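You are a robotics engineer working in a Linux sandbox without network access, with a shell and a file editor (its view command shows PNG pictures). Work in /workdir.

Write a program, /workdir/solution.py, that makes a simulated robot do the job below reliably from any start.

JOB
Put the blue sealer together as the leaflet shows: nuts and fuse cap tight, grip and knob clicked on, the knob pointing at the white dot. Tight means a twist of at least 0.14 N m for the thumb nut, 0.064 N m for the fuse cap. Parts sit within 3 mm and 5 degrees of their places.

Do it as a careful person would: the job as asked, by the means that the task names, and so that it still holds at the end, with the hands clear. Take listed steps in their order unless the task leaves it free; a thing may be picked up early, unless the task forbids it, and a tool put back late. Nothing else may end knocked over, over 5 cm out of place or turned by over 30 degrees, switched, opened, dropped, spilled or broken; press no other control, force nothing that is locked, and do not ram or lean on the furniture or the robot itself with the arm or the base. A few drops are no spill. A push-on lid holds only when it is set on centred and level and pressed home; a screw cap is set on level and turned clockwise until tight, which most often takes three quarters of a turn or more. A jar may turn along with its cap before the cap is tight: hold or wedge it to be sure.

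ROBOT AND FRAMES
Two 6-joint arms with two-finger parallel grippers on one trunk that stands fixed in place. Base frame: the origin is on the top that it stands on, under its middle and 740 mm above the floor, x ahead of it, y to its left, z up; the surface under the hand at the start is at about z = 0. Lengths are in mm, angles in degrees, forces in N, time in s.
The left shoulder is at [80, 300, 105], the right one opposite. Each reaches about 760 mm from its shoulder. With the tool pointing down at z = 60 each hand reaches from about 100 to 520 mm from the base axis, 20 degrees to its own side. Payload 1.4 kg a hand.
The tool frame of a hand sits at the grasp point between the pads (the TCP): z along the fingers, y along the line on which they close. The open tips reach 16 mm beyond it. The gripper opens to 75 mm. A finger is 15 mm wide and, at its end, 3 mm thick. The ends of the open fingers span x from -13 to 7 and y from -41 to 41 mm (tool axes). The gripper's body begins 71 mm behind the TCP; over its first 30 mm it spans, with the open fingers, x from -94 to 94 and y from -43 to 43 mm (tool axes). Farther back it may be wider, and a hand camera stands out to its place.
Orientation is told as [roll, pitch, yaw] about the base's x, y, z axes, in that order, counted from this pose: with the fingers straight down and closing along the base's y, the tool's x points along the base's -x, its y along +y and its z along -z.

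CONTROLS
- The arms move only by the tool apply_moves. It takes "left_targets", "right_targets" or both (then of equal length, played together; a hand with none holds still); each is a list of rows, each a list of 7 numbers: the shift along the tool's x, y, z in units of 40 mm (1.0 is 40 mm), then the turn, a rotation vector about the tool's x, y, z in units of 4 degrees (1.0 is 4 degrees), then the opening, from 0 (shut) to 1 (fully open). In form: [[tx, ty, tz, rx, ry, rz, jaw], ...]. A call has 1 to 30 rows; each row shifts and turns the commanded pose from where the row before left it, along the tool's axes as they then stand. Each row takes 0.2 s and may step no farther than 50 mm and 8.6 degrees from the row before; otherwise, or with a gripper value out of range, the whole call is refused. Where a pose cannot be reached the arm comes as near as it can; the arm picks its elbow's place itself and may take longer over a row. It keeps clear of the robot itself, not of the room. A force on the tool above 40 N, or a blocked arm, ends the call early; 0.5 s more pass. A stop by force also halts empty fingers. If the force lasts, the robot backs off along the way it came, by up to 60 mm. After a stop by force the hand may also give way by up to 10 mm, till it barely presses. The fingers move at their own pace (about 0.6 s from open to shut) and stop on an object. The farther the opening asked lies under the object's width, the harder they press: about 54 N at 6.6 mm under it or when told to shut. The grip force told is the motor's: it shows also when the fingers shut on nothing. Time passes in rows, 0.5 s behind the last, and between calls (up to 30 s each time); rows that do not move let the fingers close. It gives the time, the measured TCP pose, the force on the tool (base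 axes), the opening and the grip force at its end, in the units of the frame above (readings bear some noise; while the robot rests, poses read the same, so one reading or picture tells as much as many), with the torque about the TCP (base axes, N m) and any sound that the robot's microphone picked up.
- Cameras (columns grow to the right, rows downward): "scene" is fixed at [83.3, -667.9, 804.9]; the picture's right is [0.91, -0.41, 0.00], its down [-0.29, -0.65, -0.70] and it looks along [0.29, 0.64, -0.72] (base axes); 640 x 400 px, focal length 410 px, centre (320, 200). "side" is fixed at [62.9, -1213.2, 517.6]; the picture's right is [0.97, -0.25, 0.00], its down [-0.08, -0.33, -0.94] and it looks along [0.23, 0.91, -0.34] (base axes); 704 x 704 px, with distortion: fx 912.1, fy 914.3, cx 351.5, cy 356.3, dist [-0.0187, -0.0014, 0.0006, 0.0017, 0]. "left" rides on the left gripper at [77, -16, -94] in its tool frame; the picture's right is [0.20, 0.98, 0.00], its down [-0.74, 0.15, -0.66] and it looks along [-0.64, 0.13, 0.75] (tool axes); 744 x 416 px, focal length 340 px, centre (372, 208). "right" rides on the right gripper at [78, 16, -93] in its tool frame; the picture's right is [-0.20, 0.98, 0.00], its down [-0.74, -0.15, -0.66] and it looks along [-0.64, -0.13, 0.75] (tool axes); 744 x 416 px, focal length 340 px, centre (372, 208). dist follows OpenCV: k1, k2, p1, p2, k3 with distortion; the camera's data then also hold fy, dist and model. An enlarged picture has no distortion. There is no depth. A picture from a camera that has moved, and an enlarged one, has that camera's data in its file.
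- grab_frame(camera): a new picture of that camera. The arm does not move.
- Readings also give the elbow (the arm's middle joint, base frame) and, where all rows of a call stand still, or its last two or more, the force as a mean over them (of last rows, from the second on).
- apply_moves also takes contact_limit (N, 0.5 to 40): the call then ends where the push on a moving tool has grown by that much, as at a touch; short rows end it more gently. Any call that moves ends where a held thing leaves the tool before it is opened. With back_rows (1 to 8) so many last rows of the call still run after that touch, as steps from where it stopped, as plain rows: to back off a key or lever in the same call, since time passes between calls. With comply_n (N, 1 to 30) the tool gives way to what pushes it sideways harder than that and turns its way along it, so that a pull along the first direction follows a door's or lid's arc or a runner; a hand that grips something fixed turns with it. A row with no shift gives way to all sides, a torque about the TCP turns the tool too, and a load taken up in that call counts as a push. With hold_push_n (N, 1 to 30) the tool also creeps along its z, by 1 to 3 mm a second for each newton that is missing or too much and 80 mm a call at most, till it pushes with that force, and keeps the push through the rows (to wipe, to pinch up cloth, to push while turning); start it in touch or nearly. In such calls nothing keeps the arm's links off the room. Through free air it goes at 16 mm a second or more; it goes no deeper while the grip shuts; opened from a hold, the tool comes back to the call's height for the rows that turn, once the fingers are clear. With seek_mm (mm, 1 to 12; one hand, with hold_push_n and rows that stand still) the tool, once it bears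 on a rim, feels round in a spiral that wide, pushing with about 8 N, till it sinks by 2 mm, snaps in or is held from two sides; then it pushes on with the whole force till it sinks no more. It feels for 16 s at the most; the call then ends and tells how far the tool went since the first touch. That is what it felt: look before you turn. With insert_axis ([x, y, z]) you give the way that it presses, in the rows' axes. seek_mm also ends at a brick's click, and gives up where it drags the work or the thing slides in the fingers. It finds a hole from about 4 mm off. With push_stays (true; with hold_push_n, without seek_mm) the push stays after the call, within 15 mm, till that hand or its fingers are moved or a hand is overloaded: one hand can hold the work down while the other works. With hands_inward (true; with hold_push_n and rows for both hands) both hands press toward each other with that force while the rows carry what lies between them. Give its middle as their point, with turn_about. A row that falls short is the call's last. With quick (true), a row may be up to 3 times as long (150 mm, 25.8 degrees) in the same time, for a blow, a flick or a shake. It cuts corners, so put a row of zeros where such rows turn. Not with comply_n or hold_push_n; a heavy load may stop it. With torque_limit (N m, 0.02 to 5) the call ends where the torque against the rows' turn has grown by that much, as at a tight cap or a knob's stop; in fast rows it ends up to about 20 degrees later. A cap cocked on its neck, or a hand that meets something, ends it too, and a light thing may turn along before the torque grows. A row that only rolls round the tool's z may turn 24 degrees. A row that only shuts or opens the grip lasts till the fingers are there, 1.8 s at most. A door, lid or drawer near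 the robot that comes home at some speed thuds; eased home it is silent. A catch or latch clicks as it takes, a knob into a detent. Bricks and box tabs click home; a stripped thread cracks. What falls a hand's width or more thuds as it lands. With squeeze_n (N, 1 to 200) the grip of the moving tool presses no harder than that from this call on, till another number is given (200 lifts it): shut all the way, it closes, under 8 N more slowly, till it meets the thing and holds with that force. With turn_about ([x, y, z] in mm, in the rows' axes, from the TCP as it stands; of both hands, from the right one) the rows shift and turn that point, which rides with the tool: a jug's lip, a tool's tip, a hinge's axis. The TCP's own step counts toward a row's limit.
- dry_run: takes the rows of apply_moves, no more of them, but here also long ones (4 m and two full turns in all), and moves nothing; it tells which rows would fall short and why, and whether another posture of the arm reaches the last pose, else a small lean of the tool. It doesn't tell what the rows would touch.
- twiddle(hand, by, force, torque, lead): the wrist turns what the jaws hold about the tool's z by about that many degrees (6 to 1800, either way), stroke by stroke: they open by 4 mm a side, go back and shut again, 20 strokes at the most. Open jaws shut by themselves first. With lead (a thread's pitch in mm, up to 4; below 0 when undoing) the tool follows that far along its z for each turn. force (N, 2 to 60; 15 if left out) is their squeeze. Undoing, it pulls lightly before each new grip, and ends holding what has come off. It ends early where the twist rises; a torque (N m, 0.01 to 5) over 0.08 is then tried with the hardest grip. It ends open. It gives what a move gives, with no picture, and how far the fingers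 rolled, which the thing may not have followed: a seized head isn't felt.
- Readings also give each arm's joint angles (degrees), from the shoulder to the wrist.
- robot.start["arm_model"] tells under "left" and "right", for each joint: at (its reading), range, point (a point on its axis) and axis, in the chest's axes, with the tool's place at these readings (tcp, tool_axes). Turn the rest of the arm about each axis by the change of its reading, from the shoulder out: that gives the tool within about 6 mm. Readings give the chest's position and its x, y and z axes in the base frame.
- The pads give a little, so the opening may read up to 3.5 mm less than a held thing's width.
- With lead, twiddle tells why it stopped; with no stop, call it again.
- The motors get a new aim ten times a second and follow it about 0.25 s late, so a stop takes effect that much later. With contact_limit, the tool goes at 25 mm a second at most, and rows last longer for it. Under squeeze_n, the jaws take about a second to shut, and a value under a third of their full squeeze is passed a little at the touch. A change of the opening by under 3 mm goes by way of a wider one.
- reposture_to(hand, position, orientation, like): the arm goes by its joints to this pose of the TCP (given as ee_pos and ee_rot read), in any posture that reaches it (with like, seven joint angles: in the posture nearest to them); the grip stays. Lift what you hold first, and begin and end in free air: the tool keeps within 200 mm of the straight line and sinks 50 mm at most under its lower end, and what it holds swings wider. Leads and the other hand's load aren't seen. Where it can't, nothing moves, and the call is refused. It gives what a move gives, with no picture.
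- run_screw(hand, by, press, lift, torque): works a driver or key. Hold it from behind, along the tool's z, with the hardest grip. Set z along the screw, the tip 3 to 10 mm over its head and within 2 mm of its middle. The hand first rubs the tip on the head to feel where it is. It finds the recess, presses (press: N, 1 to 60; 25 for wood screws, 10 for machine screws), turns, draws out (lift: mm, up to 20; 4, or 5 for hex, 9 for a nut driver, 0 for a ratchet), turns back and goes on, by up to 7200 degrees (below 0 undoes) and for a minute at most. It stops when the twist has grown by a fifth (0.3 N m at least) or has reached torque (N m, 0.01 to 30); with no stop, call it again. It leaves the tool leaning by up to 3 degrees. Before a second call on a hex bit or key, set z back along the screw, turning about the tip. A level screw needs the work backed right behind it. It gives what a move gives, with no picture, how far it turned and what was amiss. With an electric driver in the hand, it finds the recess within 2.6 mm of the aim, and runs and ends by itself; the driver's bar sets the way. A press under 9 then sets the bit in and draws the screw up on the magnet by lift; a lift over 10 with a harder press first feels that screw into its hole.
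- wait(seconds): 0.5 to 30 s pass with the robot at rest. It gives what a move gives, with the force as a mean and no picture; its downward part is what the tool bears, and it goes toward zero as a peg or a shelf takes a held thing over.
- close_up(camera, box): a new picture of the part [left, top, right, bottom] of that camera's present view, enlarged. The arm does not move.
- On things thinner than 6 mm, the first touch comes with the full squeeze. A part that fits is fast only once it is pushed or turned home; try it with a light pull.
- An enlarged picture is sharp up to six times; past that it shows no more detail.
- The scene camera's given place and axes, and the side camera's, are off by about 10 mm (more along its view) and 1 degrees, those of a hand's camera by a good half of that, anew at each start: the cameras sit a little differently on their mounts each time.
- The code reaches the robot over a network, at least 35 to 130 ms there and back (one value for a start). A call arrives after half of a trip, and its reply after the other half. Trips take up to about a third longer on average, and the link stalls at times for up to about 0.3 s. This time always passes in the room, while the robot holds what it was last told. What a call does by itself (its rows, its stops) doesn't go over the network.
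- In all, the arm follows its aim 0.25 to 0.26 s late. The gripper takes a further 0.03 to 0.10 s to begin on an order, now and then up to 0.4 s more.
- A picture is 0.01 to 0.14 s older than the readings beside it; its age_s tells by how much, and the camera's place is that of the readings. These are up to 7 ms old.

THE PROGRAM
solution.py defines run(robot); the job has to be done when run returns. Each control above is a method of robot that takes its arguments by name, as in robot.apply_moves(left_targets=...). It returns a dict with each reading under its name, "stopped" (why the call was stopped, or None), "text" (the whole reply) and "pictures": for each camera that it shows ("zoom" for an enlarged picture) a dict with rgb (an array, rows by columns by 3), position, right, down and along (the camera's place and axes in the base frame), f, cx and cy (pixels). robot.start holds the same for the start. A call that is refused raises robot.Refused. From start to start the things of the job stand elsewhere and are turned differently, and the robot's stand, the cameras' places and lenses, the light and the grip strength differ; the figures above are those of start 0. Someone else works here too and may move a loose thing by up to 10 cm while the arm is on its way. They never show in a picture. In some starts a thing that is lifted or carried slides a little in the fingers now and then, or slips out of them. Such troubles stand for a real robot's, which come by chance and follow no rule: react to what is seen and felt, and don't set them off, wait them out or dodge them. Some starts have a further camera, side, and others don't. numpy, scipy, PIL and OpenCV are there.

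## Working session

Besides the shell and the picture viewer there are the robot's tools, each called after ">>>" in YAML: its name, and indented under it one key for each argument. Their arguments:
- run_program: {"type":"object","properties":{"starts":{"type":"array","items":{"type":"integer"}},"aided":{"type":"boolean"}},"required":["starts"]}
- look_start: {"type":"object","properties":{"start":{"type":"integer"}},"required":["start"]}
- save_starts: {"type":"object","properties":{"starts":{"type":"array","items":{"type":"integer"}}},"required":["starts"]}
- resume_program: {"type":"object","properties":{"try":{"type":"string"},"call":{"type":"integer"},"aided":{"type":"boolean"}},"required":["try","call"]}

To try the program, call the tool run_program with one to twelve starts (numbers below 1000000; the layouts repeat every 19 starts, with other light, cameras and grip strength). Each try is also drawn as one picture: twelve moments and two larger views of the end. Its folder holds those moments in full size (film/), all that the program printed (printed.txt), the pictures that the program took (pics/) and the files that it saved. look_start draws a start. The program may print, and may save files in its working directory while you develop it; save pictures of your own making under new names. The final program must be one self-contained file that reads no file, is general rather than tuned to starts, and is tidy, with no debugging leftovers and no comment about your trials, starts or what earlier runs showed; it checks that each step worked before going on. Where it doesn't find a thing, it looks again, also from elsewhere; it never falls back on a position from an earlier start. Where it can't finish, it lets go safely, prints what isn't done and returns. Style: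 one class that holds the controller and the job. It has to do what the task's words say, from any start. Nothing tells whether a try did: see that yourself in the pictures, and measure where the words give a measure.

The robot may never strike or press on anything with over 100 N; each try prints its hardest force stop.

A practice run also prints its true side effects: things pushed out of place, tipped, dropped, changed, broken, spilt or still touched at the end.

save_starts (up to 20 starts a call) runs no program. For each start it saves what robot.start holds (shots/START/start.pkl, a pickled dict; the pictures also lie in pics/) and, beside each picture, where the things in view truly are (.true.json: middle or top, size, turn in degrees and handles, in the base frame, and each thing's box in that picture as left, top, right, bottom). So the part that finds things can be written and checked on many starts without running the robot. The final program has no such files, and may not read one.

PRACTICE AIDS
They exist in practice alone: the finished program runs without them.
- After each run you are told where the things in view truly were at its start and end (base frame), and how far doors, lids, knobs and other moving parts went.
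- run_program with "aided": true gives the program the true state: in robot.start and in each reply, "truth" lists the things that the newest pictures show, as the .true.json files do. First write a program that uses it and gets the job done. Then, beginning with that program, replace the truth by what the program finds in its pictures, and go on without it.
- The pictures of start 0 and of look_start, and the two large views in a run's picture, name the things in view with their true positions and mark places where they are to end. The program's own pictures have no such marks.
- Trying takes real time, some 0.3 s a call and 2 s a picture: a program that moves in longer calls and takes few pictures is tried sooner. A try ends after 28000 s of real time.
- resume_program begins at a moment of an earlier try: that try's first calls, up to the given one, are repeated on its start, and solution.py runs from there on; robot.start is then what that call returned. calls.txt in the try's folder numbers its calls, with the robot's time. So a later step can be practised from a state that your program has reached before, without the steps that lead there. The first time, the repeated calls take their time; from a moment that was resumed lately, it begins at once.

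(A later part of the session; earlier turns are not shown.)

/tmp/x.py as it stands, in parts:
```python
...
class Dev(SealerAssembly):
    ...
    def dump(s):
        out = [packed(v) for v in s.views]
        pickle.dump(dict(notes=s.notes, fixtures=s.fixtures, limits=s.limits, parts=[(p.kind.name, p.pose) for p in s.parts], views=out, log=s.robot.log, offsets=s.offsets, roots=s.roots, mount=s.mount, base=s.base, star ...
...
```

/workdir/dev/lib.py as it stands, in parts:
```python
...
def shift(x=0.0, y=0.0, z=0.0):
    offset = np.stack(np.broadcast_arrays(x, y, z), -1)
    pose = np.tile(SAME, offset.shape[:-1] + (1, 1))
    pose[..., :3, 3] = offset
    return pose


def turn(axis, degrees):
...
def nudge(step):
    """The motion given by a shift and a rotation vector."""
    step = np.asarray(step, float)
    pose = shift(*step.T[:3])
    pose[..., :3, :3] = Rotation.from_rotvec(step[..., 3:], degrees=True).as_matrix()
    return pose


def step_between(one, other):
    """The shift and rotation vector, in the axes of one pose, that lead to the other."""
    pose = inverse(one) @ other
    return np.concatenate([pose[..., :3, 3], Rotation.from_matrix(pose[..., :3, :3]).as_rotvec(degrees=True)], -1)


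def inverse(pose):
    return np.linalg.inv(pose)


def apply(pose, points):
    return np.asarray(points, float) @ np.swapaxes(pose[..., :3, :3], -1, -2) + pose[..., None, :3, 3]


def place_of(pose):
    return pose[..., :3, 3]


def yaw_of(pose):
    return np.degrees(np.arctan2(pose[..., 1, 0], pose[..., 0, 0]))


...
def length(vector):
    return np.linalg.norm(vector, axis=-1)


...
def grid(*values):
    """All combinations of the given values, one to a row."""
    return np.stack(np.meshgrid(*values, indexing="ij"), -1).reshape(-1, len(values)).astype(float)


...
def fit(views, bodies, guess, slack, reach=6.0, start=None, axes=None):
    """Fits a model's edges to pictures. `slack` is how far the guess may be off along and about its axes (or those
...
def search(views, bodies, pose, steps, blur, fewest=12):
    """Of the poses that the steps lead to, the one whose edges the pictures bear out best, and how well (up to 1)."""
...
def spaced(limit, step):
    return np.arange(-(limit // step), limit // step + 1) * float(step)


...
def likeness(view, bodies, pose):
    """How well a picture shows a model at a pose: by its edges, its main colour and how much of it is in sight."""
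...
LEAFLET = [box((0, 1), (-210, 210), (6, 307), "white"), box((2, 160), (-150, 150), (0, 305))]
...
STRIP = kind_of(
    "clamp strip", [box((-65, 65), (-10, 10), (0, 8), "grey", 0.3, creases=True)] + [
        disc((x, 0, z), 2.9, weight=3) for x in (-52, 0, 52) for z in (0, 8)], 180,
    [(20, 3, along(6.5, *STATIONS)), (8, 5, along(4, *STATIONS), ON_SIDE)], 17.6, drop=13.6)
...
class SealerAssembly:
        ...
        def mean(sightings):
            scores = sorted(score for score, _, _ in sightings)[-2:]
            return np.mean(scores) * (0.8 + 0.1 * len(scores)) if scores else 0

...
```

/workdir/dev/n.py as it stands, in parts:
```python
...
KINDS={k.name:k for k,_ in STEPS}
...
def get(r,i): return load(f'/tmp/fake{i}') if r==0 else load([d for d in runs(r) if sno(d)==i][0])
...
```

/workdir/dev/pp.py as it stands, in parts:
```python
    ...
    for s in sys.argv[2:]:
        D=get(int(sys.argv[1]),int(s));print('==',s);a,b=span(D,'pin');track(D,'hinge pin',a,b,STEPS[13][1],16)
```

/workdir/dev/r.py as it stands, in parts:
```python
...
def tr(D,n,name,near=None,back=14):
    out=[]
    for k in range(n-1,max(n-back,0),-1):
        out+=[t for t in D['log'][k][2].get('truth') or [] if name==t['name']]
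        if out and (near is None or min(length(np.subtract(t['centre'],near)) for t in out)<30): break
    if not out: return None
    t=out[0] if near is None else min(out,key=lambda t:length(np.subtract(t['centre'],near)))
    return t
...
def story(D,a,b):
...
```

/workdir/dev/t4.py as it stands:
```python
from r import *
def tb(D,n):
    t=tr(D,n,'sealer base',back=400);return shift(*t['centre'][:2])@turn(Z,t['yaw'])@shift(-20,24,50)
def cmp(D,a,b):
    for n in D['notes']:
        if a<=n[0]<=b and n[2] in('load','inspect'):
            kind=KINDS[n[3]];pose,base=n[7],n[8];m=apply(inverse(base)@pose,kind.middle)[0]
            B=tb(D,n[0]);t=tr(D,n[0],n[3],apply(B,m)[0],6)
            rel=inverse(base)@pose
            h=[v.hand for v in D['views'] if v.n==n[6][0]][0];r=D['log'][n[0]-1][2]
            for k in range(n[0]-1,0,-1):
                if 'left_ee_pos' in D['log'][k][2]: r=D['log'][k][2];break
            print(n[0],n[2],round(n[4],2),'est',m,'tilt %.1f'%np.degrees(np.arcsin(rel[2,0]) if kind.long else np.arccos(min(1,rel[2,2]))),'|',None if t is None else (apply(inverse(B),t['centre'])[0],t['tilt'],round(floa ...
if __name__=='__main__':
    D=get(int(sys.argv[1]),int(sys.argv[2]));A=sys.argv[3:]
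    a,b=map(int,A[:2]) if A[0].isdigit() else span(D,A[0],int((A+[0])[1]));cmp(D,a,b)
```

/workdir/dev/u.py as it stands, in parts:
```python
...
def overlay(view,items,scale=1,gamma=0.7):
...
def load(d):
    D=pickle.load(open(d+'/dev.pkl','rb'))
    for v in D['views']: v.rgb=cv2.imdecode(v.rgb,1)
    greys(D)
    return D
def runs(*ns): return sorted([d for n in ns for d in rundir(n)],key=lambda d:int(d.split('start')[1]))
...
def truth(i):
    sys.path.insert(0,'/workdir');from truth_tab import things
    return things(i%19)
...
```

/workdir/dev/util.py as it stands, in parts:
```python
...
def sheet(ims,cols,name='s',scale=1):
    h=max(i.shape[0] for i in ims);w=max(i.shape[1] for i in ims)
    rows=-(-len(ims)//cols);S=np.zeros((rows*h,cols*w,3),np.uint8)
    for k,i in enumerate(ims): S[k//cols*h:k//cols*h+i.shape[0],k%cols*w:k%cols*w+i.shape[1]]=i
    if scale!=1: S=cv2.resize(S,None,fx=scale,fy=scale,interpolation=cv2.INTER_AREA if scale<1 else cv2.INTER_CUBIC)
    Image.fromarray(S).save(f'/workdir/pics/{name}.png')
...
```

```bash
cd /workdir/dev; export OMP_NUM_THREADS=1; python - <<'E' | cut -c1-200
from r import *
D=get(22,28);V={v.n:v for v in D['views']};T=shift(543,36,0)@turn(Z,-83);L=[p for b,p in D['fixtures'] if len(b)==2][0];ims=[]
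for k in (586,596):
    v=V[k];st=grid([0],[0],[0],spaced(10,0.5),spaced(10,0.5),spaced(6,2));piv=v.camera@shift(0,0,-60)
    pose,sc=search([v],STRIP.bodies,T,step_between(T,piv@nudge(st)@inverse(piv)@T),4)
    pose,s2=fit([v],STRIP.bodies,pose,(20,20,20,5,5,5),8)
    print(place_of(pose),yaw_of(pose),pose[2,:3]);ims.append(overlay(v,[(STRIP.bodies,T),(LEAFLET[:1],L)]));ims.append(overlay(v,[(STRIP.bodies,pose)]))
sheet(ims,2,'s',0.7)
E
```

```text
[522.5  43.7 -25.2] -83.16268450425505 [-0.  -0.1  1. ]
[536.3  37.1  -5.9] -83.30963229064936 [ 0. -0.  1.]
```

View /workdir/pics/s.png

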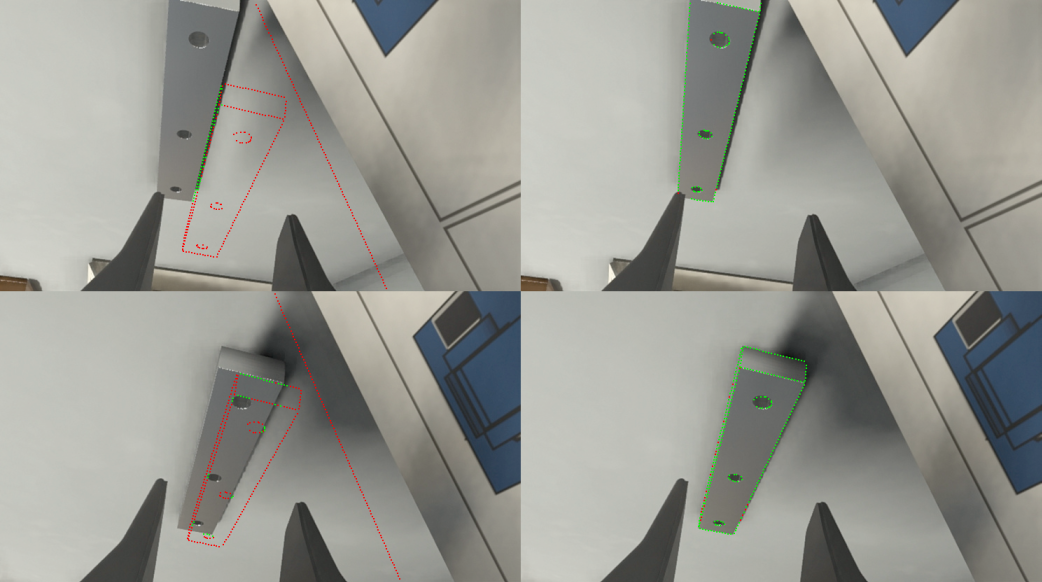

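```bash
cd /workdir/dev; export OMP_NUM_THREADS=1; cat > be.py <<'E'
from r import *
# free fits of long parts in the pictures before the grasp: height error against posture
rows=[]
for d in runs(22):
    D=load(d);V={v.n:v for v in D['views']}
    for n in D['notes']:
        if n[2]=='before' and KINDS[n[3]].long and n[3]!='hinge pin':
            kind=KINDS[n[3]];v=V[n[6]];m=apply(n[7],kind.middle)[0];t=tr(D,n[0],n[3],m)
            if t is None or length(np.subtract(t['centre'],m))>25 or t['tilt']>3: continue
            pose=n[7]
            if n[4]<0.55:
                st=grid([0],[0],[0],spaced(8,0.5),spaced(8,0.5),spaced(6,2));piv=v.camera@shift(0,0,-60)
                pose,sc=search([v],kind.bodies,pose,step_between(pose,piv@nudge(st)@inverse(piv)@pose),4)
            pose,s2=fit([v],kind.bodies,pose,(20,20,20,5,5,5),8);e=apply(pose,kind.middle)[0]-t['centre']
            tb_=[x[3]-x[4] for x in D['notes'] if x[2]=='table' and n[0]<x[0]<n[0]+9 and x[3] is not None]
            rows.append((sno(d),n[0],kind.name[-5:],v.hand[0],round(n[4],2),round(likeness(v,kind.bodies,pose),2),e,round(m[2]-t['centre'][2],1),np.round(tb_,1),np.int32(v.read)))
pickle.dump(rows,open('be.pkl','wb'))
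for r in rows:
    if abs(r[6][2])>4.5 or r[4]<0.55: print(*r)
g=[r for r in rows if len(r[8]) and r[5]>0.6];a=np.array([(r[6][2],r[7]+r[8][0]) for r in g]);print(len(rows),len(g),'free z, felt z',a.std(0),'diff',np.mean(a[:,0]-a[:,1]),np.std(a[:,0]-a[:,1]))
E
python be.py | cut -c1-160
```

```text
19 68 g bar l 0.73 0.72 [-0.4 -0.1  4.8] 0.4 [-1.7] [-17 -18  41 -26   0 -37]
19 531 strip r 0.73 0.87 [ 1.6 -1.9  5.7] 1.1 [5.7] [  -3   64  -68   -3   10 -109]
19 1036 e arm l 0.4 0.49 [ 2.7  4.8 -9. ] 0.0 [] [-76  -5  26 -25  -1   2]
20 480 strip r 0.16 0.71 [13.2  3.7 16. ] 0.3 [] [ 13  56 -56 -19  -2 -52]
21 494 cover l 0.01 0.16 [21.4 35.8 28.3] 1.4 [] [  1  45 -37 -21  -1  -9]
21 564 strip r 0.59 0.5 [ 0.4 -1.2  4.7] 2.2 [2.6] [  4  28  -8 -42  -7 -27]
21 1147 e arm l 0.47 0.56 [ 1.9 -6.7 -4.7] 0.2 [] [-55   2  17 -33  -8 -29]
22 105 ement l 0.53 0.38 [-3.   6.2 -0.2] 0.3 [] [ 52  27 -10 -26   7  38]
22 1027 e arm l 0.44 0.7 [-1.1  4.8 -2.8] -0.0 [] [  9 -13  36 -22   0  77]
23 207 ement l 0.3 0.31 [ 1.1  2.  -2.1] 0.3 [] [  3  17   4 -18  10  83]
23 1060 e arm l 0.47 0.54 [ 1.1 -1.3 -2.6] -0.1 [] [-53   3  20 -36 -10 -34]
24 98 g bar l 0.59 0.58 [-1.7  3.6 -7.1] -0.0 [-1.9] [ 70 -10  35 -26  -1  18]
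25 51 g bar l 0.36 0.4 [1.  3.4 2.6] 0.0 [2.8] [-39  11  22 -10   6 -14]
25 99 ement l 0.32 0.33 [1.4 3.4 1.6] -0.1 [] [ -7  11  13 -20  20  87]
25 491 strip r 0.5 0.81 [ 6.  -3.6  7.1] 1.0 [] [  9  61 -66  -6 -16 -58]
26 419 cover l 0.85 0.9 [1.2 1.5 4.7] 0.7 [5.4] [ -4  53 -49 -22   9 -66]
27 1282 e arm l 0.78 0.85 [ 8.  -0.8 -5.5] -0.1 [] [-45  10  14 -15  -5  30]
28 114 ement l 0.27 0.31 [-1.2  4.9 -2. ] 0.2 [] [ 47  32 -18 -18   9  44]
28 580 strip l 0.16 0.52 [-13.1   6.5 -12.9] 9.1 [] [-20  62 -64  -8 -27 -59]
28 586 strip l 0.19 0.9 [-20.3   7.4 -25.4] 0.0 [] [-19  64 -65  -7 -25 -60]
28 596 strip l 0.47 0.78 [-6.6  1.2 -5.9] -0.0 [9.5] [-18  61 -61  -8 -25 -59]
28 628 strip l 0.58 0.78 [ 2.2 -2.9  5.9] 0.3 [] [-23  63 -64  -7  -5 105]
28 971 strip l 0.62 0.64 [ 1.3 -1.3  5.7] 10.6 [] [ 18  20 -10  -9   1  73]
29 149 g bar l 0.94 0.89 [-0.5  1.9  5.8] 0.2 [] [ -3  17  -5 -11   2  95]
29 220 ement l 0.18 0.18 [ 0.7  0.9 -1.5] 0.1 [] [ 29  11  10 -31  16  65]
29 224 ement l 0.18 0.19 [ 0.4  0.9 -1.8] 0.4 [] [ 30  11  10 -31  16  65]
30 110 ement l 0.26 0.26 [-0.6  1.1  0.2] 0.2 [] [ 50  29 -15 -25   9  48]
30 566 strip r 0.27 0.48 [-1.4 -2.8 -1.4] -0.1 [0.8] [ 29  45 -33 -45   7   8]
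101 54 free z, felt z [2.3 2.5] diff 0.07463506633997402 2.949357205637402
```

```bash
cd /workdir/dev; export OMP_NUM_THREADS=1; python - <<'E' | cut -c1-150
from t4 import *
for s,a,b in((21,45,160),(23,60,160),(29,60,140)):
    D=get(22,s);print('==',s)
    import io,contextlib
    f=io.StringIO()
    with contextlib.redirect_stdout(f): cmp(D,a,b)
    L=f.getvalue().replace('array','').split('\n');print('\n'.join(L[1:7]+L[-4:-1]))
E
```

```text
== 21
77 load 0.88 est [ 0.3  1.1 13.3] tilt -0.3 | (([-0.2,  0.7, 13. ]), 1, -180.0) F [-0.1 -0.1 -0.1]
83 load 0.9 est [-0.8 -0.6 16.6] tilt 0.4 | (([-1. , -0.4, 16. ]), 0, -180.0) F [ 0.1 -1.4  0.4]
88 load 0.89 est [-0.8  0.3 12.5] tilt 0.4 | (([-1.3,  1.6, 12. ]), 0, -180.0) F [-0.6 -0.9  5.2]
94 load 0.91 est [ 5.5 -0.  10.8] tilt 1.3 | (([ 4.9,  0.3, 11. ]), 1, -180.0) F [-0.3 -2.1  0.4]
105 load 0.95 est [ 0.2 -0.3  8.6] tilt 0.2 | (([-0. , -0.3,  9. ]), 0, 179.0) F [ 0.2 -0.1  3. ]
115 load 0.83 est [ 4.6 -2.  12.1] tilt 0.4 | (([ 4.2, -1.8, 12. ]), 0, -180.0) F [0.7 0.6 4. ]
135 load 0.85 est [ 2.8 -0.7 12.1] tilt 0.0 | (([ 2.1, -1. , 12. ]), 1, -178.0) F [ 0.8 -0.7  2.9]
145 load 0.9 est [-4.1  1.3 10.1] tilt -0.6 | (([-4.1,  0.2, 11. ]), 1, 179.0) F [-0.4  0.5  8.9]
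154 inspect 0.75 est [0.  0.7 8.5] tilt -2.1 | (([-10.2,   0.5,  10. ]), 2, -180.0) F [-0.7 -0.3 -0.8]
== 23
83 load 0.94 est [ 0.2 -0.  16.1] tilt -0.3 | (([ 0.8,  0.5, 16. ]), 1, 0.0) F [ 0.1 -0.   0.8]
88 load 0.91 est [1.7 0.2 9.9] tilt 1.9 | (([ 1.8,  0.4, 10. ]), 2, 0.0) F [0.8 0.4 2.2]
94 load 0.91 est [ 2.2 -0.  10.3] tilt 1.6 | (([ 2.8,  0.3, 10. ]), 2, 0.0) F [-0.  -0.2  2.1]
106 load 0.98 est [0.1 0.1 7.9] tilt 0.1 | (([0.8, 0.5, 8. ]), 0, 0.0) F [ 1.1  0.6 -0.1]
116 load 0.96 est [ 1.1 -2.  11.5] tilt 0.2 | (([ 1.6, -1.6, 12. ]), 0, 0.0) F [1.3 1.9 5.3]
126 load 0.96 est [ 0.1 -0.1  6.8] tilt -0.0 | (([0.8, 0.5, 7. ]), 0, 0.0) F [0.6 0.5 3.8]
136 load 0.97 est [ 0.5 -3.3 11.8] tilt 0.2 | (([ 1.4, -3.6, 12. ]), 0, 0.0) F [1.7 0.4 5.9]
146 load 0.94 est [ 1.1 -0.5 10.7] tilt 0.4 | (([ 1.7, -0.6, 11. ]), 1, 0.0) F [-0.5  0.   3.8]
155 inspect 0.93 est [ 1.4 -0.2  9.3] tilt 2.1 | (([ 1.8,  0.4, 10. ]), 2, 0.0) F [ 0.4  0.5 -0.5]
== 29
80 load 0.97 est [ 1.6 -0.4 16.2] tilt 0.1 | (([ 0.8, -0.3, 16. ]), 0, 179.0) F [ 0.1  0.6 -0.8]
85 load 0.96 est [ 0.1 -0.3 14.9] tilt 0.0 | (([-0.2, -0.3, 15. ]), 0, -180.0) F [-0.3  0.5 -0.8]
90 load 0.92 est [-0.7  0.6  6.8] tilt 0.2 | (([-1.1,  0.8,  7. ]), 0, -180.0) F [ 1.  -0.1  3.7]
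100 load 0.92 est [ 1.   0.3 11.9] tilt 0.2 | (([-0.1,  0.7, 12. ]), 0, -180.0) F [ 0.2 -0.3  3.1]
110 load 0.97 est [-2.   0.8 11.1] tilt -1.1 | (([-3.1,  0.8, 11. ]), 1, 179.0) F [ 1.5 -0.5  5.2]
120 load 0.96 est [-1.6  0.6  9.7] tilt -2.2 | (([-2.1,  0.8, 10. ]), 2, -180.0) F [ 0.8 -1.6  5.6]
120 load 0.96 est [-1.6  0.6  9.7] tilt -2.2 | (([-2.1,  0.8, 10. ]), 2, -180.0) F [ 0.8 -1.6  5.6]
129 load 0.96 est [-1.   0.5  9.7] tilt -2.2 | (([-1.1,  0.8,  9. ]), 2, -180.0) F [1.  1.5 7.6]
138 inspect 0.96 est [-1.1  0.4  9.6] tilt -2.2 | (([-2.1,  0.8, 10. ]), 2, -180.0) F [-0.1 -0.4 -0.7]
```

```bash
cd /workdir/dev; export OMP_NUM_THREADS=1; python - <<'E' | cut -c1-150
from t4 import *
for s,a,b in((26,372,436),(30,1422,1600)):
    D=get(22,s);print('==',s,D['limits'][1],place_of(D['base']));story(D,a,b)
D=get(22,21);print([(n[0],np.int32(n[3]).tolist(),round(n[4],2),round(n[5])) for n in D['notes'] if n[2]=='hinge pin' and n[0]<60 and n[4]>0.33])
print([t['centre'] for t in truth(21) if t['name']=='hinge pin'],[ (n[0],n[7]) for n in D['notes'] if n[2]=='examined' and n[3]=='hinge pin'][-3:])
E
```

```text
== 26 [704.3 433.5 800. ] [429.2  48.3  51.4]
378  inspect 0.85 [ 0.1 -0.1 -0.2  0.  -0.1  0. ]
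378 647 DONE thumb nut True
380 655 exam [0.79] [603.2 334.8   8.5] [-0. -0.  1.] T[599, 333, 8] y-70 t0
380  plan left 8.1 aside  11 rough
380 655 SETBACK Setback('there is no free way')
382 667 exam [0.87] [605.5 331.8   8.5] [ 0. -0.  1.] T[599, 333, 8] y-70 t0
382  plan left 8.5 aside  12 rough
383 676 SETBACK Setback('the left arm was stopped: out of reach')
385 685 exam [0.73] [604.5 330.4   8.4] [ 0. -0.  1.] T[599, 333, 8] y-70 t0
385  plan left 12.5 aside  16 rough
387  before 0.57 [599.5 333.7   8.5] T[599, 333, 8] y-70 t0
396  table 8.1 -1.8
401  gripped 0.0 [ 4.3 -9.  -4.7]
401 719 SETBACK Setback('the strip cover was not caught')
409  cand [623, 331, 0]0.88 [616, 328, 17]0.68x [620, 329, 18]0.21
413 746 exam [0.86] [625.5 332.5   8.5] [0. 0. 1.] T[621, 329, 8] y-67 t0
413  plan left 14.5 aside  22 rough
413 746 SETBACK Setback('there is no free way')
417 766 exam [0.83] [627.6 327.9   8.5] [0. 0. 1.] T[621, 329, 8] y-67 t0
417  plan left 13.2 aside  20 rough
419  before 0.85 [625.1 327.9   8.7] T[621, 329, 8] y-67 t0
427  table 4.7 -0.7
433  gripped 25.7 [-0.2  0.6 -1.1]
436 804 SETBACK Setback('the left arm was stopped: out of reach')
436 804 SETBACK Setback('there is no free way')
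436 804 SETBACK Setback('there is no free way')
436 804 SETBACK Setback('there is no free way')
436 804 SETBACK Setback('there is no free way')
436 804 SETBACK Setback('there is no free way')
436 804 SETBACK Setback('there is no free way')
436 804 SETBACK Setback('there is no free way')
436 804 SETBACK Setback('there is no free way')
436 804 SETBACK Setback('there is no free way')
436 804 SETBACK Setback('there is no free way')
436 804 SETBACK Setback('there is no free way')
== 30 [696.9 735.9 800. ] [430.6 350.4  48.8]
1422  inspect 0.37 [ 0.8 -0.2 -0.5 -0.  -0.1  0. ]
1422 2115 DONE hinge pin True
1429  inspect 0.78 [-0.3 -0.  -0.5 -0.1  0.   0.2]
1432 2141 exam [0.73] [ 50.2 158.9  13.2] [0. 0. 1.] T[53, 159, 13] y162 t0
1432  plan left 1.6 final  10 
1434  before 0.94 [ 52.2 160.3  13.2] T[53, 159, 13] y162 t0
1440  gripped 0.0 [  3.4  -0.7 -17.2]
1440 2155 SETBACK Setback('the palm grip was not caught')
1446  inspect 0.83 [-0.1  0.4 -0.3 -0.   0.1  0.3]
1451  cand [46, 166, 0]0.83 [48, 166, 26]0.33 [55, 285, 19]0.21x
1455 2190 exam [0.67] [ 48.8 164.6  13. ] [0. 0. 1.] T[48, 164, 13] y164 t0
1455  plan left 2.2 final  10 
1458  before 0.94 [ 47.5 164.8  13.1] T[48, 164, 13] y164 t0
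1459 2202 SETBACK Setback('the left arm was stopped: out of reach')
1465  inspect 0.8 [ 0.   0.5 -0.5  0.3  0.1  0.3]
1470 2226 exam [0.64] [ 47.7 165.7  13. ] [0. 0. 1.] T[48, 164, 13] y164 t0
1470  plan left 3.1 final  20 
1472  before 0.82 [ 48.4 164.7  13.1] T[48, 164, 13] y164 t0
1481  gripped 0.0 [  3.8  -1.1 -16.3]
1481 2247 SETBACK Setback('the palm grip was not caught')
1482 2252 SETBACK Setback('the left arm was stopped: out of reach')
1485 2267 SETBACK Setback('the right arm was stopped: out of reach')
1492  inspect 0.82 [-0.2  0.   0.7  0.   0.   0.2]
1497  cand [57, 166, 0]0.64 [79, 173, 19]0.35x [66, 151, 19]0.34x
1501 2307 exam [0.95] [ 61.1 167.2  13. ] [0. 0. 1.] T[61, 166, 13] y164 t0
1501  plan left 2.9 final  10 
1503  before 0.91 [ 60.3 167.9  13.1] T[61, 166, 13] y164 t0
1509  table 0.0 0.1
1513  gripped 38.0 [ 0.7 -1.4 -0.4]
1596 2416 SETBACK Setback('the palm grip does not go in')
[(49, [399, -399, 8], np.float64(0.61), 66), (49, [247, -73, 8], np.float64(0.57), 2), (49, [257, 180, 8], np.float64(0.51), 13), (49, [248, -31, 8], 
[[534.0, 222.0, 8.0]] [(1471, array([427.8, 105.2,  59.5])), (1483, array([537.3, 224.7,   6.7])), (1504, array([272.3, 115.6,   6.7]))]
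```

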